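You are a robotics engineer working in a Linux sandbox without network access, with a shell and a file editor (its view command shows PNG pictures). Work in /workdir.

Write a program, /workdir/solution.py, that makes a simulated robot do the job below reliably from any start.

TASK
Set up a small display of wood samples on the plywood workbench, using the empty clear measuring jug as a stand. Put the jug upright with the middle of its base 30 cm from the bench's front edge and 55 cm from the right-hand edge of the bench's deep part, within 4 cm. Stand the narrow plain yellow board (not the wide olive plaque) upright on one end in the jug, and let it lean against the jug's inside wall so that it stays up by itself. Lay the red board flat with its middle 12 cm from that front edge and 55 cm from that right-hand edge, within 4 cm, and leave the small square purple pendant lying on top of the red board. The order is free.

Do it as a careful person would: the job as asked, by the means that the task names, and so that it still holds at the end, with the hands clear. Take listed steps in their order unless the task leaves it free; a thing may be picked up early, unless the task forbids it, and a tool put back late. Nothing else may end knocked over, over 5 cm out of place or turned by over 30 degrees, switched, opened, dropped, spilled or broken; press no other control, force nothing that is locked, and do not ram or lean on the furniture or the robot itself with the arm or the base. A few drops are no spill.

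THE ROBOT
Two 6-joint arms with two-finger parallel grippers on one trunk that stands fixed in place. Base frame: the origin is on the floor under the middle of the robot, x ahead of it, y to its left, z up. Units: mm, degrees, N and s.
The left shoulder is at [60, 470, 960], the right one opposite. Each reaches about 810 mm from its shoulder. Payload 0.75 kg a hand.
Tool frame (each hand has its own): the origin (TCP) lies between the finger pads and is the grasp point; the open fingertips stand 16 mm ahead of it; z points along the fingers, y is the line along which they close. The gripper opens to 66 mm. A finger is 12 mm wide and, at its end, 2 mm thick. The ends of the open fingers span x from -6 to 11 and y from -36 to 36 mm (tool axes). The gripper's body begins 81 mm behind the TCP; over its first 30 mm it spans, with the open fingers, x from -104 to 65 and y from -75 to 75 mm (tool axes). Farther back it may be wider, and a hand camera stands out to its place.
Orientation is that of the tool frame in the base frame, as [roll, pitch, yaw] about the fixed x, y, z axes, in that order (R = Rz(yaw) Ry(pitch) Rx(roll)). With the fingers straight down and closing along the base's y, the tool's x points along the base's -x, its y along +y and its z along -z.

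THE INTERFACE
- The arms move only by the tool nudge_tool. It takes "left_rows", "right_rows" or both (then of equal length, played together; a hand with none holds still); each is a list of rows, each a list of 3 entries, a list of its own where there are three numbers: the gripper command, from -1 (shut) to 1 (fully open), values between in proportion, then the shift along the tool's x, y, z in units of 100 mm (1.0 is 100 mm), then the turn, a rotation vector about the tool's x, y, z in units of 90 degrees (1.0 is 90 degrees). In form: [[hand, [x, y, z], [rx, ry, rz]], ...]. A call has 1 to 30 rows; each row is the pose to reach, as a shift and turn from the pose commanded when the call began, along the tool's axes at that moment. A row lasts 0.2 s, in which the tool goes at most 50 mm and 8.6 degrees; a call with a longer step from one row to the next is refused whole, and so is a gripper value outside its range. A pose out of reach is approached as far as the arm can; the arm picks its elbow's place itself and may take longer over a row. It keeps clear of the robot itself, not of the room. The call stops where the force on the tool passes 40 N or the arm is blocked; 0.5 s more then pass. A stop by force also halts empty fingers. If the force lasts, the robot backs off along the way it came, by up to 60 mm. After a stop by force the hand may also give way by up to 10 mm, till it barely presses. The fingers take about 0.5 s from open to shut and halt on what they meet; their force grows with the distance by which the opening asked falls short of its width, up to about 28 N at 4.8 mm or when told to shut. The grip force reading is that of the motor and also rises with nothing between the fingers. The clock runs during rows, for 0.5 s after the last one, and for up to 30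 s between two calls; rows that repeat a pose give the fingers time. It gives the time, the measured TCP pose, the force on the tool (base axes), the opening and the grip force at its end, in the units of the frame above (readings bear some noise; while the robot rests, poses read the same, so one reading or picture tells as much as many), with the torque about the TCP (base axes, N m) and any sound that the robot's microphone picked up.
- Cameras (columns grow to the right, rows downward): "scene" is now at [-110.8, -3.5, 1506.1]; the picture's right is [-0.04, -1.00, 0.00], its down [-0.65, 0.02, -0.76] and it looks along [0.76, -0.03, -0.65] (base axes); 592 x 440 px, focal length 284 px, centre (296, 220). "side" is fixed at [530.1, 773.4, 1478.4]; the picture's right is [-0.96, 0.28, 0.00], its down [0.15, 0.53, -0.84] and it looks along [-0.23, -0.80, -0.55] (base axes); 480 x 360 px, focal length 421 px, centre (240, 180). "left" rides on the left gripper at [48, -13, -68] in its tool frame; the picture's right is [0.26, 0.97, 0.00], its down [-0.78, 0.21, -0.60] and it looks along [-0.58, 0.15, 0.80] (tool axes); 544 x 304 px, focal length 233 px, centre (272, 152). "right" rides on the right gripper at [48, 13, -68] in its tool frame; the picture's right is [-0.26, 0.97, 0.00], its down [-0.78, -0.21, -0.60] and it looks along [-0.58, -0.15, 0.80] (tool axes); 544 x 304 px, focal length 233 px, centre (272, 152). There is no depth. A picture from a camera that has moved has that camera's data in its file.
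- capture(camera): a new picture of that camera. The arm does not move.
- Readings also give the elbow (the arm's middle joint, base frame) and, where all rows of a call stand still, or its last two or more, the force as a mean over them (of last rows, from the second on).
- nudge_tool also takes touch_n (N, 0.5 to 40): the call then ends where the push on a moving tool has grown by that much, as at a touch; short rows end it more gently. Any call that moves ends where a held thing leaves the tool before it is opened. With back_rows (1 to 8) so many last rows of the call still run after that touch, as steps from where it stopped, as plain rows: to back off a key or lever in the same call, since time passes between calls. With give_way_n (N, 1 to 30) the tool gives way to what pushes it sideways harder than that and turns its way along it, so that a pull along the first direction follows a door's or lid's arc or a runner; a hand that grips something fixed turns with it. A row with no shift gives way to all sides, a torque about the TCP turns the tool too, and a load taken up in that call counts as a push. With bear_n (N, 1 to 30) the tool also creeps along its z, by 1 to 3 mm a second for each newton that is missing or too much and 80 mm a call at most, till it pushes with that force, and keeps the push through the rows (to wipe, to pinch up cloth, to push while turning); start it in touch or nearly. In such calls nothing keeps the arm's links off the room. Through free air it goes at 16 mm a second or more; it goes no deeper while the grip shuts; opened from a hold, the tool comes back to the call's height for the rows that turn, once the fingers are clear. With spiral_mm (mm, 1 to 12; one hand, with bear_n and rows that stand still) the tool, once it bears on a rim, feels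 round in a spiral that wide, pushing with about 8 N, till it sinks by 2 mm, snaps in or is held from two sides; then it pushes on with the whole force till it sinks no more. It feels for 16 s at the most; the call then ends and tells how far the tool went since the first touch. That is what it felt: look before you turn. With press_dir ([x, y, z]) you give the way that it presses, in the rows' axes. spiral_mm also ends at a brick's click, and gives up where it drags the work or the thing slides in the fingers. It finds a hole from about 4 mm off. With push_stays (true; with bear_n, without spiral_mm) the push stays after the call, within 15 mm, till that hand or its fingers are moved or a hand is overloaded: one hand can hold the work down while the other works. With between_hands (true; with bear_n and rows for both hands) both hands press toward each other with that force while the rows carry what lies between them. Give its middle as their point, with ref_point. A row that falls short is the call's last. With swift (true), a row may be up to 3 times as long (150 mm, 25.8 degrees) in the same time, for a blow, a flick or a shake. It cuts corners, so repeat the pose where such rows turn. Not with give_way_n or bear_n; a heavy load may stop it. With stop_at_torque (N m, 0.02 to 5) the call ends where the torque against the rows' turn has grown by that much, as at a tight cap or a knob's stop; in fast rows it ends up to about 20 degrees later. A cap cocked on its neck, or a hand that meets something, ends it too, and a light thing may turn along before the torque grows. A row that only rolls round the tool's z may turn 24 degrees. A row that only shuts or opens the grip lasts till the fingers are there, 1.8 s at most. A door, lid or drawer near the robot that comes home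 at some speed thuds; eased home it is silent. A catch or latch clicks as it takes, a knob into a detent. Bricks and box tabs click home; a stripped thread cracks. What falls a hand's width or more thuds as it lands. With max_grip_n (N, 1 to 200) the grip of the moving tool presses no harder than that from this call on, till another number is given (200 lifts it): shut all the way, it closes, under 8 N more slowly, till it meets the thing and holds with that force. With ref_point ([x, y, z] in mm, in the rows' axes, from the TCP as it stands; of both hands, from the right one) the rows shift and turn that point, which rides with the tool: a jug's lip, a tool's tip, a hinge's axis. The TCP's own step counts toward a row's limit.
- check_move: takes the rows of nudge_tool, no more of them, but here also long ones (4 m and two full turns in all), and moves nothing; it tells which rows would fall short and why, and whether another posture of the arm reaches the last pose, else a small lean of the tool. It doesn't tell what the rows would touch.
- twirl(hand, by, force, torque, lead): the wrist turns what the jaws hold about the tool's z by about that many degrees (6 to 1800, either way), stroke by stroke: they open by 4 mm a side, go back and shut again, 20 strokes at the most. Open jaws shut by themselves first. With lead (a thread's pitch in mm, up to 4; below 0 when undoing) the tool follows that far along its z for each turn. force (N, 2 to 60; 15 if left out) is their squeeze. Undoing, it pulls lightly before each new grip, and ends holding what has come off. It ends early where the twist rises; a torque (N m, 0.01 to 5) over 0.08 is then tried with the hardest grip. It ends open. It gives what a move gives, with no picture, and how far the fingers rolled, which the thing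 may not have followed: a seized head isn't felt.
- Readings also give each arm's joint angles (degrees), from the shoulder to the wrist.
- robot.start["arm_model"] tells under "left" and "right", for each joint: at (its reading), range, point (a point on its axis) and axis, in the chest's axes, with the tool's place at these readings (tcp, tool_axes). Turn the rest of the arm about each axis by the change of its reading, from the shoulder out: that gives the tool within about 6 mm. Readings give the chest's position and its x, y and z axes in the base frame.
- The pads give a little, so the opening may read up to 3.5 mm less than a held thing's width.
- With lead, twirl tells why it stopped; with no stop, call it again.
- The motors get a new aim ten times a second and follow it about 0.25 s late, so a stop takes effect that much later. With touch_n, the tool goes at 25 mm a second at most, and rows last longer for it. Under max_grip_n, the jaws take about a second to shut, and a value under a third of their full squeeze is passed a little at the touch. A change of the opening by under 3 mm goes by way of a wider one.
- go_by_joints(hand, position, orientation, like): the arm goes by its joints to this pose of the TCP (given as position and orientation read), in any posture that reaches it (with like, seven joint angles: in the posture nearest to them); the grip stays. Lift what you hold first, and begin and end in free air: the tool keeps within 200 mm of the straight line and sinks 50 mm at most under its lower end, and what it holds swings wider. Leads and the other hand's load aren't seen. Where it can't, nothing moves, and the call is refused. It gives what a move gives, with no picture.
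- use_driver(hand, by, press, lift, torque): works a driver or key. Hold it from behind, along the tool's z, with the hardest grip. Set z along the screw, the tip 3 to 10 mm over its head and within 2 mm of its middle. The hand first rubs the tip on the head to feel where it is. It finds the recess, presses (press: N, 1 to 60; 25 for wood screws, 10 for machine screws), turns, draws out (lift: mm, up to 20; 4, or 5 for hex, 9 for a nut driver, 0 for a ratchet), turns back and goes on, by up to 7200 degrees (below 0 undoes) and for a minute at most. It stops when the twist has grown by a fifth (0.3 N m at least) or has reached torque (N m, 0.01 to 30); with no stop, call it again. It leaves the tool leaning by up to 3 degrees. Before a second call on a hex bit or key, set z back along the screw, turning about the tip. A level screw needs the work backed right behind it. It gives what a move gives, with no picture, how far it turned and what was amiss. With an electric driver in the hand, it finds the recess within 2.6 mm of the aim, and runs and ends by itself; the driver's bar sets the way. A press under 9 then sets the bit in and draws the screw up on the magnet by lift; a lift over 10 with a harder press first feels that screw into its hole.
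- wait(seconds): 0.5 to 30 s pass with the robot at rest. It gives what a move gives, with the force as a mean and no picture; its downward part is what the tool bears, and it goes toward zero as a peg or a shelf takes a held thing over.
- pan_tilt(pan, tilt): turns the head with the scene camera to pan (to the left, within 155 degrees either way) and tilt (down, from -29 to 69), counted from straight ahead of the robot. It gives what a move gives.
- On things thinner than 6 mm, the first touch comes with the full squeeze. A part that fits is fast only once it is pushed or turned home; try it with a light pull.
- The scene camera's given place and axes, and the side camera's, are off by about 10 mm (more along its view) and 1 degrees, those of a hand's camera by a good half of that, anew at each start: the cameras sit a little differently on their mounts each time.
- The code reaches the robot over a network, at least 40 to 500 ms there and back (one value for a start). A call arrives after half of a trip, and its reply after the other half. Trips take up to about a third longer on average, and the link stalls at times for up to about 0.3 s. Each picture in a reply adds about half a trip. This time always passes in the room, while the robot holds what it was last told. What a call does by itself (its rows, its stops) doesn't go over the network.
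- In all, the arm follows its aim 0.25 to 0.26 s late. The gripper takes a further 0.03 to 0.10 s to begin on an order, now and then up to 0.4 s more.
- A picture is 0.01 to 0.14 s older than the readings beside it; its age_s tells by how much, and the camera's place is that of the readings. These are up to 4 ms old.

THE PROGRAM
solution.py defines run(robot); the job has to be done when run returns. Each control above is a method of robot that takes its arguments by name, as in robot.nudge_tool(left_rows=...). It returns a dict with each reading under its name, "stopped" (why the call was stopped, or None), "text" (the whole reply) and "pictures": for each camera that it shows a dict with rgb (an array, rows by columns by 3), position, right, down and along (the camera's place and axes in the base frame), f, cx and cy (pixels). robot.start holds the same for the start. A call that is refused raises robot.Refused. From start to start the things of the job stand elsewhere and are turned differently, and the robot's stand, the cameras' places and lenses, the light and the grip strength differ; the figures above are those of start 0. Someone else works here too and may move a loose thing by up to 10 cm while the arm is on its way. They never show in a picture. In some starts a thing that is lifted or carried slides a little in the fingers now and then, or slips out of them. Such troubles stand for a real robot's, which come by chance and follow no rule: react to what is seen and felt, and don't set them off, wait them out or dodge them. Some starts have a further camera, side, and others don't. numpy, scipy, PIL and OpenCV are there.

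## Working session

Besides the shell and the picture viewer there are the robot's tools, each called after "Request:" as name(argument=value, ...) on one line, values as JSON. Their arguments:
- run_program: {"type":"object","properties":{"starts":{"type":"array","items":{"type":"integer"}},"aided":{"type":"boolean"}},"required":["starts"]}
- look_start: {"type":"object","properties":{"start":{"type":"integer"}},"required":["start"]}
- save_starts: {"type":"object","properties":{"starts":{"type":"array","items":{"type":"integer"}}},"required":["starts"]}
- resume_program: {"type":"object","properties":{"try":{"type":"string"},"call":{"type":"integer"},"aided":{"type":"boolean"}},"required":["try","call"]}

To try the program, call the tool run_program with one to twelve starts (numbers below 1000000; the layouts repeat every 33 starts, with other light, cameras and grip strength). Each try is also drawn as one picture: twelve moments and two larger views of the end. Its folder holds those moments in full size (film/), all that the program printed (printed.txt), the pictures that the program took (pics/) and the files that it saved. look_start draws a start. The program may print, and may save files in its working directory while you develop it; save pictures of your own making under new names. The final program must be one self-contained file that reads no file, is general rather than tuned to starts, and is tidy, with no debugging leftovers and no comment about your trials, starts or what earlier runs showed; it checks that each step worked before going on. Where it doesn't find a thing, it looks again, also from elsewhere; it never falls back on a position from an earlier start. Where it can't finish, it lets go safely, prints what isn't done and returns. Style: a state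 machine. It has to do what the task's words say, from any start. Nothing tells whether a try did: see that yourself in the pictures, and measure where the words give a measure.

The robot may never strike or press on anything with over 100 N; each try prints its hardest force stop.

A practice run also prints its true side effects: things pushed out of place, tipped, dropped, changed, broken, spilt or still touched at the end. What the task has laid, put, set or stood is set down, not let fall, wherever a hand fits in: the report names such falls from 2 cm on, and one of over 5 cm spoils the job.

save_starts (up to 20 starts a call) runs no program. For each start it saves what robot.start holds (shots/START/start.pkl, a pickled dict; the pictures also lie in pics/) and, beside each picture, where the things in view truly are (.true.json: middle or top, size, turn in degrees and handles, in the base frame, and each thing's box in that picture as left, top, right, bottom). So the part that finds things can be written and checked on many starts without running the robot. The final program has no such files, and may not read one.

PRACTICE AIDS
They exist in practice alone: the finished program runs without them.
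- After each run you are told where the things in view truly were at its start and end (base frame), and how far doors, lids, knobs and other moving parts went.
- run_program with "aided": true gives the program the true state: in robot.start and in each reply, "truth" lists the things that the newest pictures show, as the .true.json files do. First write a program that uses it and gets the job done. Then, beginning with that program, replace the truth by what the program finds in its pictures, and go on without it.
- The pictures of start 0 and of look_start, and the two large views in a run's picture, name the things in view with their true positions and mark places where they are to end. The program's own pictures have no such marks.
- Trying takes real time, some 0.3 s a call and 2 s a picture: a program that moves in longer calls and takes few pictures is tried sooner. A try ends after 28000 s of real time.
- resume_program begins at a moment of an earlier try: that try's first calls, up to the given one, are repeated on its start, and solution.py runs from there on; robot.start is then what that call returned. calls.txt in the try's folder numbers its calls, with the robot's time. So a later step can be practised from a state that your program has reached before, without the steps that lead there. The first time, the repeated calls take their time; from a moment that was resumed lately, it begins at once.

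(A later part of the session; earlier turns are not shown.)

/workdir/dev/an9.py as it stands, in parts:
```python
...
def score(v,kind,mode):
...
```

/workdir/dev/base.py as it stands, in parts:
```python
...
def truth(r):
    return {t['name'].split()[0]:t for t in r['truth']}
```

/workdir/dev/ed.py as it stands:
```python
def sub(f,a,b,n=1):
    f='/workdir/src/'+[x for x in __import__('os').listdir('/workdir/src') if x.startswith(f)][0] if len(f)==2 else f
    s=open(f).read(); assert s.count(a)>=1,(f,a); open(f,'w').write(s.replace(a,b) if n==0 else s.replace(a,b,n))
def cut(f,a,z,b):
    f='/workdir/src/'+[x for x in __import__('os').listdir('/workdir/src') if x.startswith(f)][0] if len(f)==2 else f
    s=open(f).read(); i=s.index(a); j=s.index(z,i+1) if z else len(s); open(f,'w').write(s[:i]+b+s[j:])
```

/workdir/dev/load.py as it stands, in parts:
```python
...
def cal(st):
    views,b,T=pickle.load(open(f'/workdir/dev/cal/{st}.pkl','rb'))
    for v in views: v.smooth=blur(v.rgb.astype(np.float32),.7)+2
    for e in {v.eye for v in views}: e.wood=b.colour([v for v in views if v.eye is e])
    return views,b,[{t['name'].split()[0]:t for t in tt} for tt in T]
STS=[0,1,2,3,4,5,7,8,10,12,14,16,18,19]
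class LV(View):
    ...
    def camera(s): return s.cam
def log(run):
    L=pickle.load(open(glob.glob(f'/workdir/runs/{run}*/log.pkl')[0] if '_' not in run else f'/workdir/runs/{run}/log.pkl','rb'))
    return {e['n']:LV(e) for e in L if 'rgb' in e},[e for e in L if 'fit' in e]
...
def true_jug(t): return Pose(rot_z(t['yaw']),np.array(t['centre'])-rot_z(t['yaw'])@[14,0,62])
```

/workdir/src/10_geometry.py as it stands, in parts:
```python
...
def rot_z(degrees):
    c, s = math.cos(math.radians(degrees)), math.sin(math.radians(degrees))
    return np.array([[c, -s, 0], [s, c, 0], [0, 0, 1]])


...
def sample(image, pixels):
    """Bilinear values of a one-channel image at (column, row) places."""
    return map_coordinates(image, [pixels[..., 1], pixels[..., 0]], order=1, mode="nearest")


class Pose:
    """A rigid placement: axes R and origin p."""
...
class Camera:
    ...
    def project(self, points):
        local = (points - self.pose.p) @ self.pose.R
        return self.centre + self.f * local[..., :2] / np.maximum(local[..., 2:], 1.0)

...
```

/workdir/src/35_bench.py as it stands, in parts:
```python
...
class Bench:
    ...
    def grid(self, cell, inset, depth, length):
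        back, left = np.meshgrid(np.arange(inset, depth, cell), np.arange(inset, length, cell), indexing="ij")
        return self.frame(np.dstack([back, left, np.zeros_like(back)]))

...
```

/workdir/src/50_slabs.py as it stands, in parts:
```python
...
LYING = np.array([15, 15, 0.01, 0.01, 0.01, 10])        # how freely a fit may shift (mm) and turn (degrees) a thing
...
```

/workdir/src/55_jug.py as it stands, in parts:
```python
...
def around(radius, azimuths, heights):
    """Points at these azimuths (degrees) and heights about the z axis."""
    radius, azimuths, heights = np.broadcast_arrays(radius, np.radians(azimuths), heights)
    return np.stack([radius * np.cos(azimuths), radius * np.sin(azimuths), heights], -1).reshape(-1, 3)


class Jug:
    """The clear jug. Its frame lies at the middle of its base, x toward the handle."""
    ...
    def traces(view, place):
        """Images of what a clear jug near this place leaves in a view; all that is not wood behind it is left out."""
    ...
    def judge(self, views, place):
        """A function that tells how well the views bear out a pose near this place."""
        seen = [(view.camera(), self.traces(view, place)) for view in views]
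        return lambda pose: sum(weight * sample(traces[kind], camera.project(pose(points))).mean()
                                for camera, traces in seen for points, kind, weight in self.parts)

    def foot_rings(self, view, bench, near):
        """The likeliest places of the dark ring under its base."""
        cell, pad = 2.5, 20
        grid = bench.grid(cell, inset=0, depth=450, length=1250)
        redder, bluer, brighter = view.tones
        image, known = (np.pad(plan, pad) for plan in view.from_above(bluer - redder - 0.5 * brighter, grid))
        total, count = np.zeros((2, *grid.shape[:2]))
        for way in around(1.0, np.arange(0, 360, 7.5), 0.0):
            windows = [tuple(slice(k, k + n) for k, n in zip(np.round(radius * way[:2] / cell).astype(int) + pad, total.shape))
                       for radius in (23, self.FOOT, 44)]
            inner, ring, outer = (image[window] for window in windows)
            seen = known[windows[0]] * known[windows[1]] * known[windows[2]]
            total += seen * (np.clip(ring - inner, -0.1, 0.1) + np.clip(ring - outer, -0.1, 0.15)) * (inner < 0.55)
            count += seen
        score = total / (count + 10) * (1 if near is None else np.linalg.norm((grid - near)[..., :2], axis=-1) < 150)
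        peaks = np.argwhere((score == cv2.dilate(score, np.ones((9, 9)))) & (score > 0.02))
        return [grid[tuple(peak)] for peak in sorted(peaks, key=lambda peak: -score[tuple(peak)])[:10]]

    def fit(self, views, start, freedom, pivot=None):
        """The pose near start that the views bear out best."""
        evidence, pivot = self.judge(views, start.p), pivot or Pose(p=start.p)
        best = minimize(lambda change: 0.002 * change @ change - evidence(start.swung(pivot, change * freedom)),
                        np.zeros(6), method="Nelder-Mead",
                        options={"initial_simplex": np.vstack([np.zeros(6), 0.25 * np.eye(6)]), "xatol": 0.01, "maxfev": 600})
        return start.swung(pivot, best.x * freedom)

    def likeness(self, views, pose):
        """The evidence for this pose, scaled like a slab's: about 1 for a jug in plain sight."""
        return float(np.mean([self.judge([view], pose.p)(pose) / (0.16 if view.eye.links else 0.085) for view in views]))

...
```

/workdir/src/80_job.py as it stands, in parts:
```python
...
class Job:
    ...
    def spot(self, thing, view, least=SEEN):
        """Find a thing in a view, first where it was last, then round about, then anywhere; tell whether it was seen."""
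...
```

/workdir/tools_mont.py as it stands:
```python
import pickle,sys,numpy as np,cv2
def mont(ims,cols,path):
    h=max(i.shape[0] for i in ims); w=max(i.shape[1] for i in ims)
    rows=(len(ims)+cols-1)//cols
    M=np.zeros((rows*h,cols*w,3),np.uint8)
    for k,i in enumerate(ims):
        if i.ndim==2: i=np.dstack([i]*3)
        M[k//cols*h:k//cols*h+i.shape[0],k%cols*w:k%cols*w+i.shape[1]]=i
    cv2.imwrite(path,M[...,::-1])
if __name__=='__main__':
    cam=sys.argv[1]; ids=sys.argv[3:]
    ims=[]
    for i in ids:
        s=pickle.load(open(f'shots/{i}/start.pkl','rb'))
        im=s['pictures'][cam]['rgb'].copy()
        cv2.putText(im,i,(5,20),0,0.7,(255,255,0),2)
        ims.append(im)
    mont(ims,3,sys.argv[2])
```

```bash
cd /workdir; grep -v -e '^\[' -e still -e examine -e head -e straight runs/014_start1/printed.txt | cut -c1-210 | sed -e 's/up \[[^]]*\]//'
```

```text
===== rim 50 112
left 0.3
   hold 92 0.77 w 8.5 [ 0.2 -1.8 -2.5] [ 0.1  0.2 -0.5] est [475.6 170.2 910.8] yaw -90  TRUE [475.0, 180.0, 917.0] yaw -81.0 tilt 5
   hold 94 0.81 w 8.1 [ 0.2 -1.8 -2.5] [ 0.1  0.2 -0.5] est [460.7 110.3 929.5] yaw -100  TRUE [458.0, 121.0, 934.0] yaw -92.0 tilt 8
   waited 8.0 TRUE [459.0, 120.0, 935.0] yaw -92.0 tilt 8
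   waited 8.0 TRUE [459.0, 120.0, 935.0] yaw -92.0 tilt 8
   down 111 [0.1 0.5 1.1] [-0.9, 1.7, 4.9]
   spot jug 116 hand True 1.27 [462.7 113.4 900. ] yaw -98  TRUE [461.0, 117.0, 900.0] yaw -97.0 tilt 0
===== rim 50 118
left 0.3
   hold 137 0.75 w 6.0 [ 1.1  0.6 -3.3] [0.1 0.1 0.3] est [461.5 115.7 920.3] yaw -98  TRUE [459.0, 124.0, 924.0] yaw -88.0 tilt 3
   hold 139 0.84 w 6.0 [ 1.1  0.6 -3.3] [0.1 0.1 0.3] est [461.1 152.4 926.1] yaw -100  TRUE [457.0, 161.0, 929.0] yaw -91.0 tilt 4
   waited 6.2 TRUE [456.0, 161.0, 929.0] yaw -91.0 tilt 4
   waited 6.2 TRUE [456.0, 162.0, 930.0] yaw -91.0 tilt 4
   down 155 [ 1.  -1.4  0.3] [-6.6, 4.7, 1.9]
   spot jug 160 hand True 1.19 [463.5 152.8 900. ] yaw -95  TRUE [462.0, 156.0, 900.0] yaw -95.0 tilt 0
===== rim 50 121
left 0.3
   hold 174 0.77 w 5.8 [-1.1  0.1  1.3] [ 0.1  0.2 -0.1] est [461.4 152.4 919.1] yaw -93  TRUE [458.0, 156.0, 921.0] yaw -91.0 tilt 3
   hold 176 0.85 w 5.7 [-1.1  0.1  1.3] [ 0.1  0.2 -0.1] est [462.3 113.6 927. ] yaw -100  TRUE [458.0, 117.0, 928.0] yaw -98.0 tilt 4
   waited 5.7 TRUE [458.0, 116.0, 929.0] yaw -98.0 tilt 5
   waited 5.6 TRUE [458.0, 116.0, 930.0] yaw -98.0 tilt 5
   down 191 [-2.3 -1.9  2.1] [2.0, -1.8, 7.6]
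   spot jug 196 hand True 1.22 [459.3 105.5 900. ] yaw -99  TRUE [458.0, 109.0, 900.0] yaw -99.0 tilt 0
===== rim 42 112
left 0.2
   hold 212 0.83 w 7.0 [-0.5  2.1  1.7] [-0.3  0.   0.2] est [456.9 107.8 919.4] yaw -99  TRUE [453.0, 114.0, 924.0] yaw -92.0 tilt 5
   hold 214 0.82 w 7.0 [-0.5  2.1  1.7] [-0.3  0.   0.2] est [460.2 153.5 922.4] yaw -90  TRUE [455.0, 160.0, 927.0] yaw -83.0 tilt 6
   waited 6.7 TRUE [455.0, 161.0, 927.0] yaw -83.0 tilt 6
   waited 6.7 TRUE [455.0, 161.0, 928.0] yaw -83.0 tilt 6
   down 229 [-1.6  0.9 -0.3] [4.0, -0.7, 8.3]
   spot jug 234 hand True 1.06 [461.3 154.8 900. ] yaw -87  TRUE [459.0, 157.0, 900.0] yaw -87.0 tilt 0
===== rim 42 117
left 0.1
   hold 255 0.80 w 6.1 [-0.1  0.5 -0.4] [-0.1  0.  -0.7] est [460.4 157.7 922.5] yaw -88  TRUE [458.0, 164.0, 926.0] yaw -81.0 tilt 4
   hold 257 0.84 w 6.1 [-0.1  0.5 -0.4] [-0.1  0.  -0.7] est [460.8 111.3 924.8] yaw -90  TRUE [458.0, 118.0, 928.0] yaw -83.0 tilt 4
   waited 6.1 TRUE [459.0, 117.0, 929.0] yaw -83.0 tilt 4
   waited 6.0 TRUE [459.0, 116.0, 930.0] yaw -83.0 tilt 4
   down 274 [-2.4  3.2  2.2] [-1.4, -0.7, -1.9]
   spot jug 279 hand True 1.06 [462.7 116.7 900. ] yaw -83  TRUE [462.0, 120.0, 900.0] yaw -84.0 tilt 0
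===== rim 34 112
left 0.1
   hold 297 1.03 w 4.8 [0.6 1.1 0.2] [0.1 0.1 0.1] est [462.8 119.2 919.1] yaw -84  TRUE [460.0, 124.0, 922.0] yaw -80.0 tilt 3
   hold 299 0.84 w 4.8 [0.6 1.1 0.2] [0.1 0.1 0.1] est [460.3 154.2 923. ] yaw -90  TRUE [457.0, 159.0, 926.0] yaw -86.0 tilt 3
   waited 4.8 TRUE [457.0, 160.0, 927.0] yaw -87.0 tilt 3
   waited 4.8 TRUE [457.0, 160.0, 927.0] yaw -87.0 tilt 3
   down 314 [-0.5 -1.5  0. ] [0.8, -1.0, 7.9]
   spot jug 319 hand True 1.05 [463.2 151.3 900. ] yaw -87  TRUE [463.0, 154.0, 900.0] yaw -88.0 tilt 0
===== rim 34 117
left 0.2
   hold 341 0.95 w 4.9 [ 0.1  0.1 -1.3] [-0.1  0.4 -0.7] est [462.6 154.8 919.3] yaw -87  TRUE [460.0, 157.0, 921.0] yaw -85.0 tilt 1
   hold 343 0.86 w 4.9 [ 0.1  0.1 -1.3] [-0.1  0.4 -0.7] est [461.2  51.5 927.3] yaw -120  TRUE [460.0, 56.0, 929.0] yaw -119.0 tilt 2
   waited 4.8 TRUE [460.0, 55.0, 929.0] yaw -119.0 tilt 2
   waited 4.8 TRUE [460.0, 54.0, 929.0] yaw -119.0 tilt 2
   down 358 [ 0.1  1.6 -0.1] [4.3, -3.1, 7.8]
   spot jug 363 hand True 1.01 [460.3  54.1 900. ] yaw -119  TRUE [460.0, 57.0, 900.0] yaw -119.0 tilt 0
===== han 45 76 105
right 0.4
   hold 389 1.44 w 19.3 [-0.9 -0.6  1.2] [ 0.1  0.1 -0.1] est [459.8  53.9 919.8] yaw -119  TRUE [459.0, 56.0, 922.0] yaw -119.0 tilt 1
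   hold 391 0.87 w 19.3 [-0.9 -0.6  1.2] [ 0.1  0.1 -0.1] est [460.8  90.6 925. ] yaw -110  TRUE [460.0, 92.0, 925.0] yaw -110.0 tilt 0
   waited 19.3 TRUE [460.0, 92.0, 925.0] yaw -110.0 tilt 1
   waited 19.3 TRUE [461.0, 92.0, 925.0] yaw -110.0 tilt 1
   down 406 [-1.2 -3.   9.1] [-3.7, -4.4, -7.4]
   spot jug 411 hand True 1.54 [459.2  88.3 900. ] yaw -108  TRUE [459.0, 89.0, 900.0] yaw -110.0 tilt 0
===== han 60 79 90
right 1.6
   hold 433 1.30 w 19.8 [-1.5 -0.1  0.7] [ 0.  -0.3  0.1] est [460.2  86.3 918.8] yaw -109  TRUE [460.0, 88.0, 919.0] yaw -109.0 tilt 1
   hold 435 0.85 w 19.8 [-1.5 -0.1  0.7] [ 0.  -0.3  0.1] est [459.5  48.6 924.1] yaw -100  TRUE [458.0, 50.0, 924.0] yaw -99.0 tilt 0
   waited 19.8 TRUE [458.0, 49.0, 923.0] yaw -99.0 tilt 1
   waited 19.8 TRUE [458.0, 49.0, 922.0] yaw -99.0 tilt 2
   down 453 [ 0.9 -1.8  0.3] [-0.4, -0.3, 7.0]
   spot jug 458 hand True 1.14 [461.6  50.1 900. ] yaw -100  TRUE [460.0, 51.0, 900.0] yaw -100.0 tilt 0
===== han 30 78 98
right 2.2
   hold 480 1.15 w 20.3 [ 1.3  1.2 -1.1] [-0.3  0.1 -0.4] est [461.9  47.3 922.9] yaw -103  TRUE [461.0, 49.0, 924.0] yaw -101.0 tilt 1
   hold 482 0.88 w 20.3 [ 1.3  1.2 -1.1] [-0.3  0.1 -0.4] est [462.8  92.  925.6] yaw -110  TRUE [461.0, 93.0, 925.0] yaw -109.0 tilt 0
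   waited 20.3 TRUE [461.0, 93.0, 925.0] yaw -109.0 tilt 1
   waited 20.3 TRUE [461.0, 93.0, 925.0] yaw -109.0 tilt 1
   down 495 [-0.5 -1.2  3.8] [9.6, 12.3, -2.7]
   spot jug 500 hand True 1.59 [458.7  88.6 900. ] yaw -108  TRUE [459.0, 90.0, 900.0] yaw -109.0 tilt 0
Not done: jug, yellow board, red board, pendant
END calls 500 t 961.5 setbacks 0 cpu 68
    jug [458.7  88.6 900. ] yaw -108  TRUE [459.0, 90.0, 900.0] yaw -109.0 tilt 0
    yellow board [ 352.8 -117.   909.5] yaw -179  TRUE [350.0, -115.0, 909.0] yaw -179.0 tilt 0
    red board [ 566.4 -252.1  908. ] yaw 44  TRUE [566.0, -252.0, 908.0] yaw 47.0 tilt 0
    pendant [384.3 261.4 904. ] yaw 28  TRUE [382.0, 263.0, 904.0] yaw 164.0 tilt 0
```

```bash
cd /workdir; grep -A22 'han 45' runs/014_start1/printed.txt | cut -c1-150 | grep -v spot; grep -e straight -e '^\[' -e down runs/014_start1/printed.txt | grep -A4 lower | grep -v -e '^\[' -e '^--' | cut -c1-100; ls runs/014_start1 runs/014_start1/film | head -30
```

```text
===== han 45 76 105
   examine 368 left 0.97 [460.9  55.7 900. ] yaw -118 up [-0.0, -0.0, 1.0] TRUE [460.0, 57.0, 900.0] yaw -119.0 tilt 0
right 0.4
   still jug 374 1.46 [461.3  55.7 900. ] yaw -121 up [-0.0, -0.0, 1.0] TRUE [460.0, 57.0, 900.0] yaw -119.0 tilt 0
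[375 t754] grip 
   straight [ 0.9 -1.4  0.6] [ 0.2 -0.3  0. ] [14.5, 14.3, 3.7]
   still jug 382 1.44 [461.4  55.9 900. ] yaw -119 up [0.0, -0.0, 1.0] TRUE [460.0, 57.0, 900.0] yaw -119.0 tilt 0
   straight [-0.5  0.4 -1.5] [ 0.1 -0.   0.1] [6.3, 7.7, 5.2]
[388 t771] lift 
   straight [-1.  -0.7 -4.1] [-0.7  0.3  0.1] [0.3, -1.0, -11.2]
   hold 389 1.44 w 19.3 [-0.9 -0.6  1.2] [ 0.1  0.1 -0.1] est [459.8  53.9 919.8] yaw -119 up [0.01, 0.0, 1.0] TRUE [459.0, 56.0, 922.0] yaw -119.0 ti
[390 t773] carry 
   hold 391 0.87 w 19.3 [-0.9 -0.6  1.2] [ 0.1  0.1 -0.1] est [460.8  90.6 925. ] yaw -110 up [0.0, 0.0, 1.0] TRUE [460.0, 92.0, 925.0] yaw -110.0 til
   waited 19.3 TRUE [460.0, 92.0, 925.0] yaw -110.0 tilt 1
   waited 19.3 TRUE [461.0, 92.0, 925.0] yaw -110.0 tilt 1
[396 t785] lower 
   straight [-0.4  0.5  1.2] [-0.   0.2  0. ] [-0.4, 0.0, -10.9]
   straight [-0.4 -1.6 -3.2] [-0.3 -0.   0.2] [12.3, 14.9, 2.1]
[400 t790] touch_down 
   down 406 [-1.2 -3.   9.1] [-3.7, -4.4, -7.4]
[406 t796] release 
   straight [-0.3 -1.4 -0.1] [-0.4 -0.1  0. ] [-1.5, 0.2, -10.3]
   still jug 411 1.54 [459.2  88.3 900. ] yaw -108 up [0.0, -0.0, 1.0] TRUE [459.0, 89.0, 900.0] yaw -110.0 tilt 0
   straight [-0.5 -0.3 -1.1] [ 0.2 -0.1 -0.1] [-9.2, 5.1, -4.5]
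   straight [-1.  -1.1  0.9] [-0.1  0.1 -0.2] [0.8, 0.4, 4.2]
   down 111 [0.1 0.5 1.1] [-0.9, 1.7, 4.9]
   straight [0.  0.3 0.1] [-0.  -0.2 -0. ] [-13.1, 7.1, -4.0]
   straight [-0.5  0.2 -0.1] [ 0.1 -0.2 -0. ] [1.5, 1.4, 5.1]
   down 155 [ 1.  -1.4  0.3] [-6.6, 4.7, 1.9]
   straight [0.6 1.2 0.6] [0.4 0.2 0. ] [-14.0, 8.5, -5.1]
   straight [-2.1  0.4 -1.3] [ 0.4 -0.3 -0.3] [1.4, 0.9, 4.6]
   down 191 [-2.3 -1.9  2.1] [2.0, -1.8, 7.6]
   straight [ 0.6 -0.1  1.3] [ 0.1 -0.2 -0.1] [-11.5, 9.4, -6.3]
   straight [-1.   0.5 -1.5] [0.2 0.  0. ] [1.9, -0.2, 5.7]
   down 229 [-1.6  0.9 -0.3] [4.0, -0.7, 8.3]
   straight [ 0.6 -0.1 -1.3] [ 0.4 -0.2 -0.1] [10.9, -10.6, -0.1]
   straight [-1.3  1.6 -2.5] [ 0.4  0.1 -0.2] [11.2, -10.7, 2.1]
   down 274 [-2.4  3.2  2.2] [-1.4, -0.7, -1.9]
   straight [ 0.3 -0.1 -0.1] [-0.1  0.1  0.3] [-10.8, 7.7, -6.2]
   straight [-0.4 -0.8 -2.3] [ 0.1  0.2 -0.1] [1.3, 0.5, 4.6]
   down 314 [-0.5 -1.5  0. ] [0.8, -1.0, 7.9]
   straight [-0.1 -0.2 -0.7] [ 0.1  0.1 -0. ] [-8.8, 7.9, -2.8]
   straight [-0.6  1.4 -2. ] [ 0.4  0.2 -0.2] [3.3, -2.9, 5.7]
   down 358 [ 0.1  1.6 -0.1] [4.3, -3.1, 7.8]
   straight [-0.4  0.5  1.2] [-0.   0.2  0. ] [-0.4, 0.0, -10.9]
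   straight [-0.4 -1.6 -3.2] [-0.3 -0.   0.2] [12.3, 14.9, 2.1]
   down 406 [-1.2 -3.   9.1] [-3.7, -4.4, -7.4]
   straight [ 0.   0.1 -1.1] [-0.4 -0.   0.2] [2.1, 1.4, 3.1]
   straight [-0.1 -0.4 -1.7] [-0.1 -0.2  0.3] [3.3, 1.6, 4.9]
   down 453 [ 0.9 -1.8  0.3] [-0.4, -0.3, 7.0]
   straight [-0.4  0.8 -1. ] [-0.3 -0.1  0.2] [17.3, 18.3, 2.7]
   straight [-1.4  0.2 -3.5] [-0.5  0.6  0.2] [20.9, 25.0, 4.8]
   down 495 [-0.5 -1.2  3.8] [9.6, 12.3, -2.7]
runs/014_start1:
calls.txt
film
film.png
log.pkl
pics
printed.txt
solution.py

runs/014_start1/film:
00_0s.png
01_113s.png
02_288s.png
03_416s.png
04_487s.png
05_562s.png
06_691s.png
07_773s.png
08_785s.png
09_852s.png
10_934s.png
11_962s.png
```

```bash
cd /workdir; cat > dev/j4.py <<'E'
exec(open('dev/load.py').read())
J=Jug()
def stats(v,b,tp,tag):
    out=[]
    for place in J.foot_rings(v,b,None):
        ev=J.judge([v],place); pose=max((Pose(rot_z(t),place) for t in range(0,360,8)),key=ev)
        pose=J.fit([v],pose,LYING); lk=J.likeness([v],pose)
        r,bl,br=v.tones; c=v.camera()
        f=lambda im,rad:sample(im,c.project(pose(around(np.array(rad)[:,None],np.arange(0,360,10.),0.))))
        g=np.median(f(bl-r,[5,12,20])); go=np.median(f(bl-r,[60,70])); d=np.median(f(br,[5,12,20]))-np.median(f(br,[60,70]))
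        parts=[round(w*sample(J.traces(v,pose.p)[k],c.project(pose(p))).mean()/.085,2) for p,k,w in J.parts]
        out.append((np.linalg.norm((pose.p-tp.p)[:2])<15,lk,g-go,d,parts,(pose.p[:2]-b.corner).round()))
    t=[o for o in out if o[0]]; f=max([o for o in out if not o[0]] or [(0,0,0,0,0,0)],key=lambda o:o[1])
    print(tag,'T',*(['%.2f g%.2f d%.2f'%t[0][1:4],t[0][4]] if t else ['--']),'| F %.2f g%.2f d%.2f'%f[1:4],*f[4:],flush=True)
for st in STS:
    views,b,T=cal(st); v=[x for x in views if not x.eye.links][-1]
    stats(v,b,true_jug([t for t in T if 'measuring' in t][-1]['measuring']),st)
V,_=log('012_start4')
for n in (75,127,148,169,174,202,223,247,443): stats(V[n],V[n].bench,true_jug(V[n].truth['measuring']),n)
E
python dev/j4.py 2>&1 | sed 's/np.float64//g; s/np.float32//g'
```

```text
0 T 1.52 g0.08 d-0.20 [(0.32), (0.07), (0.6), (0.16), (0.37)] | F 0.77 g0.27 d-0.25 [(0.42), (-0.0), (0.24), (0.1), (0.02)] [ 324. 1016.]
1 T 0.98 g0.09 d-0.23 [(0.28), (0.01), (0.42), (0.14), (0.14)] | F 0.85 g0.26 d-0.23 [(0.42), (0.0), (0.23), (0.18), (0.02)] [ 337. 1011.]
2 T 1.07 g0.09 d-0.22 [(0.3), (-0.01), (0.45), (0.16), (0.17)] | F 0.79 g0.27 d-0.23 [(0.41), (-0.01), (0.23), (0.14), (0.01)] [ 322. 1017.]
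3 T 1.35 g0.09 d-0.22 [(0.32), (0.05), (0.61), (0.17), (0.2)] | F 0.78 g0.27 d-0.24 [(0.44), (0.0), (0.22), (0.12), (0.0)] [ 333. 1014.]
4 T 0.92 g0.06 d-0.31 [(0.37), (0.01), (0.34), (0.02), (0.18)] | F 0.84 g0.26 d-0.24 [(0.47), (-0.02), (0.24), (0.13), (0.02)] [ 329. 1016.]
5 T 1.56 g0.09 d-0.23 [(0.35), (0.02), (0.74), (0.21), (0.23)] | F 0.73 g0.27 d-0.24 [(0.39), (-0.01), (0.26), (0.1), (-0.0)] [ 324. 1015.]
7 T 1.07 g0.07 d-0.26 [(0.34), (0.07), (0.34), (0.15), (0.17)] | F 0.76 g0.27 d-0.23 [(0.39), (0.01), (0.23), (0.13), (0.0)] [ 322. 1019.]
8 T 0.96 g0.07 d-0.28 [(0.27), (0.03), (0.32), (0.13), (0.2)] | F 0.70 g0.28 d-0.23 [(0.36), (-0.02), (0.25), (0.1), (0.01)] [ 331. 1013.]
10 T 1.76 g0.09 d-0.22 [(0.42), (0.01), (0.81), (0.17), (0.34)] | F 0.78 g0.27 d-0.23 [(0.45), (-0.02), (0.23), (0.1), (0.01)] [ 321. 1016.]
12 T 1.95 g0.11 d-0.20 [(0.4), (0.07), (0.92), (0.26), (0.3)] | F 0.84 g0.27 d-0.25 [(0.41), (-0.01), (0.3), (0.13), (0.01)] [ 329. 1012.]
14 T 1.34 g0.07 d-0.23 [(0.42), (0.01), (0.57), (0.16), (0.18)] | F 0.84 g0.25 d-0.22 [(0.49), (-0.01), (0.21), (0.12), (0.03)] [ 342. 1009.]
16 T 0.76 g0.06 d-0.28 [(0.24), (0.02), (0.23), (0.09), (0.17)] | F 0.94 g0.27 d-0.21 [(0.41), (0.04), (0.29), (0.2), (0.01)] [ 340. 1013.]
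18 T 1.14 g0.07 d-0.25 [(0.38), (0.05), (0.39), (0.12), (0.2)] | F 0.73 g0.27 d-0.21 [(0.39), (0.01), (0.23), (0.11), (-0.0)] [ 321. 1018.]
19 T 1.28 g0.08 d-0.24 [(0.3), (0.06), (0.52), (0.2), (0.21)] | F 0.72 g0.26 d-0.23 [(0.35), (-0.01), (0.24), (0.13), (0.01)] [ 322. 1016.]
75 T 1.25 g0.06 d-0.26 [(0.4), (0.05), (0.45), (0.13), (0.22)] | F 0.84 g0.26 d-0.24 [(0.47), (-0.02), (0.24), (0.13), (0.02)] [ 330. 1013.]
127 T 0.82 g0.07 d-0.18 [(0.37), (0.03), (0.21), (0.16), (0.04)] | F 0.83 g0.27 d-0.23 [(0.48), (-0.03), (0.24), (0.12), (0.01)] [ 330. 1013.]
148 T 0.81 g0.07 d-0.18 [(0.36), (0.04), (0.22), (0.16), (0.03)] | F 0.84 g0.26 d-0.24 [(0.48), (-0.02), (0.24), (0.12), (0.02)] [ 330. 1013.]
169 T 0.80 g0.07 d-0.17 [(0.38), (0.04), (0.2), (0.15), (0.03)] | F 0.86 g0.26 d-0.24 [(0.48), (-0.01), (0.25), (0.13), (0.01)] [ 329. 1014.]
174 T 0.85 g0.08 d-0.16 [(0.39), (0.04), (0.24), (0.16), (0.03)] | F 0.85 g0.27 d-0.22 [(0.48), (-0.03), (0.26), (0.13), (0.01)] [ 329. 1014.]
202 T 0.75 g-0.21 d-0.57 [(0.25), (0.06), (0.33), (0.15), (-0.04)] | F 0.85 g0.27 d-0.24 [(0.48), (-0.02), (0.25), (0.13), (0.03)] [ 329. 1014.]
223 T -- | F 0.85 g0.26 d-0.24 [(0.48), (-0.03), (0.25), (0.13), (0.02)] [ 329. 1014.]
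247 T 0.74 g-0.21 d-0.58 [(0.25), (0.06), (0.32), (0.16), (-0.04)] | F 0.84 g0.27 d-0.24 [(0.48), (-0.03), (0.25), (0.13), (0.02)] [ 329. 1014.]
443 T 0.74 g-0.21 d-0.57 [(0.26), (0.06), (0.31), (0.15), (-0.04)] | F 0.83 g0.27 d-0.24 [(0.47), (-0.03), (0.24), (0.13), (0.02)] [ 330. 1013.]
```

```bash
cd /workdir; python - <<'E'
exec(open('dev/ed.py').read())
sub('55','''        return [grid[tuple(peak)] for peak in sorted(peaks, key=lambda peak: -score[tuple(peak)])[:10]]
''','''        places = [grid[tuple(peak)] for peak in sorted(peaks, key=lambda peak: -score[tuple(peak)])[:12]]
        return [place for place in places if self.is_clear(view, place)]

    @staticmethod
    def is_clear(view, place):
        """Whether the wood shows through a ring at this place, as it does not through a grey coaster."""
        redder, bluer, _ = view.tones
        rings = [place + around(np.array(radii)[:, None], np.arange(0, 360, 10), 0.0) for radii in ((5, 12, 20), (60, 70))]
        inside, outside = (np.median(sample(bluer - redder, view.camera().project(ring))) for ring in rings)
        return inside - outside < 0.18
''')
E
cat >> dev/j4.py <<'E'
print('empty')
for st in STS[:8]:
    views,b,T=cal(st); v=[x for x in views if not x.eye.links][-1]
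    tj=true_jug([t for t in T if 'measuring' in t][-1]['measuring'])
    L=[J.likeness([v],J.fit([v],Pose(rot_z(t),b.spot(*s)),LYING)) for s in ((300,480),(120,550),(300,150),(200,900),(330,540)) for t in (-90,-130)]
    print(st,np.round(L,2),'true',round(J.likeness([v],J.fit([v],tj,LYING)),2))
E
python dev/j4.py 2>&1 | sed 's/np.float64//g; s/np.float32//g; s/\[(.*)\] |/|/'
```

```text
0 T 1.52 g0.08 d-0.20 | F 0.65 g0.01 d-0.15 [(0.1), (-0.03), (0.22), (0.19), (0.17)] [295. 692.]
1 T 0.98 g0.09 d-0.23 | F 0.34 g0.04 d-0.16 [(0.13), (-0.03), (0.07), (0.13), (0.03)] [299. 680.]
2 T 1.07 g0.09 d-0.22 | F 0.41 g0.02 d-0.16 [(0.14), (0.01), (0.08), (0.12), (0.06)] [295. 689.]
3 T 1.35 g0.09 d-0.22 | F 0.49 g0.02 d-0.13 [(0.13), (0.05), (0.13), (0.17), (0.01)] [303. 678.]
4 T 0.92 g0.06 d-0.31 | F 0.28 g-0.46 d-0.33 [(0.02), (0.16), (-0.02), (0.11), (0.01)] [ 327. 1201.]
5 T 1.56 g0.09 d-0.23 | F 0.42 g0.01 d-0.15 [(0.08), (0.04), (0.1), (0.19), (0.01)] [306. 677.]
7 T 1.07 g0.07 d-0.26 | F 0.36 g0.01 d-0.17 [(0.14), (-0.03), (0.08), (0.09), (0.08)] [293. 697.]
8 T 0.96 g0.07 d-0.28 | F 0.42 g0.03 d-0.14 [(0.11), (0.05), (0.1), (0.07), (0.09)] [302. 683.]
10 T 1.76 g0.09 d-0.22 | F 0.60 g0.06 d-0.11 [(0.12), (0.11), (0.15), (0.24), (-0.03)] [285. 675.]
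12 T 1.95 g0.11 d-0.20 | F 0.63 g0.07 d-0.10 [(0.11), (0.1), (0.18), (0.27), (-0.03)] [290. 670.]
14 T 1.34 g0.07 d-0.23 | F 0.47 g0.03 d-0.13 [(0.14), (0.06), (0.1), (0.21), (-0.05)] [302. 666.]
16 T 0.76 g0.06 d-0.28 | F 0.20 g-0.00 d-0.31 [(0.11), (0.03), (-0.01), (0.04), (0.02)] [172. 777.]
18 T 1.14 g0.07 d-0.25 | F 0.46 g0.04 d-0.15 [(0.13), (0.08), (0.06), (0.22), (-0.03)] [287. 677.]
19 T 1.28 g0.08 d-0.24 | F 0.47 g0.01 d-0.13 [(0.13), (0.04), (0.12), (0.13), (0.06)] [296. 686.]
75 T 1.25 g0.06 d-0.26 | F 0.49 g0.04 d-0.12 [(0.17), (0.06), (0.1), (0.2), (-0.04)] [294. 672.]
127 T 0.82 g0.07 d-0.18 | F 0.37 g-0.02 d-0.03 [(0.22), (-0.07), (0.1), (0.13), (-0.01)] [274. 998.]
148 T 0.81 g0.07 d-0.18 | F 0.33 g-0.46 d-0.32 [(0.04), (0.18), (-0.02), (0.13), (-0.0)] [ 331. 1199.]
169 T 0.80 g0.07 d-0.17 | F 0.49 g-0.02 d0.07 [(0.17), (0.05), (0.03), (0.24), (-0.01)] [179. 431.]
174 T 0.85 g0.08 d-0.16 | F 0.40 g-0.00 d-0.00 [(0.15), (0.0), (0.05), (0.21), (-0.01)] [361. 514.]
202 T 0.75 g-0.21 d-0.57 | F 0.36 g-0.02 d-0.03 [(0.2), (-0.07), (0.11), (0.14), (-0.01)] [273. 998.]
223 T -- | F 0.23 g-0.47 d-0.32 [(0.03), (0.13), (-0.03), (0.07), (0.02)] [ 330. 1199.]
247 T 0.74 g-0.21 d-0.58 | F 0.28 g-0.46 d-0.32 [(0.02), (0.15), (-0.02), (0.13), (0.01)] [ 332. 1198.]
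443 T 0.74 g-0.21 d-0.57 | F 0.23 g0.05 d0.12 [(0.05), (0.04), (0.01), (0.12), (0.0)] [403. 449.]
empty
0 [0.16 0.13 0.05 0.06 0.16 0.1  0.12 0.11 0.18 0.23] true 1.52
1 [0.14 0.08 0.08 0.11 0.23 0.21 0.18 0.13 0.06 0.01] true 0.98
2 [0.16 0.15 0.04 0.1  0.23 0.25 0.14 0.07 0.09 0.03] true 1.07
3 [0.12 0.05 0.08 0.12 0.14 0.03 0.12 0.09 0.17 0.07] true 1.35
4 [0.26 0.06 0.05 0.08 0.21 0.24 0.11 0.1  0.16 0.09] true 0.93
5 [0.12 0.04 0.06 0.17 0.17 0.26 0.16 0.18 0.09 0.11] true 1.55
7 [ 0.13  0.09  0.02  0.06  0.19  0.23  0.14 -0.05  0.18  0.13] true 1.07
8 [0.16 0.07 0.09 0.12 0.1  0.11 0.22 0.17 0.1  0.14] true 0.96
```

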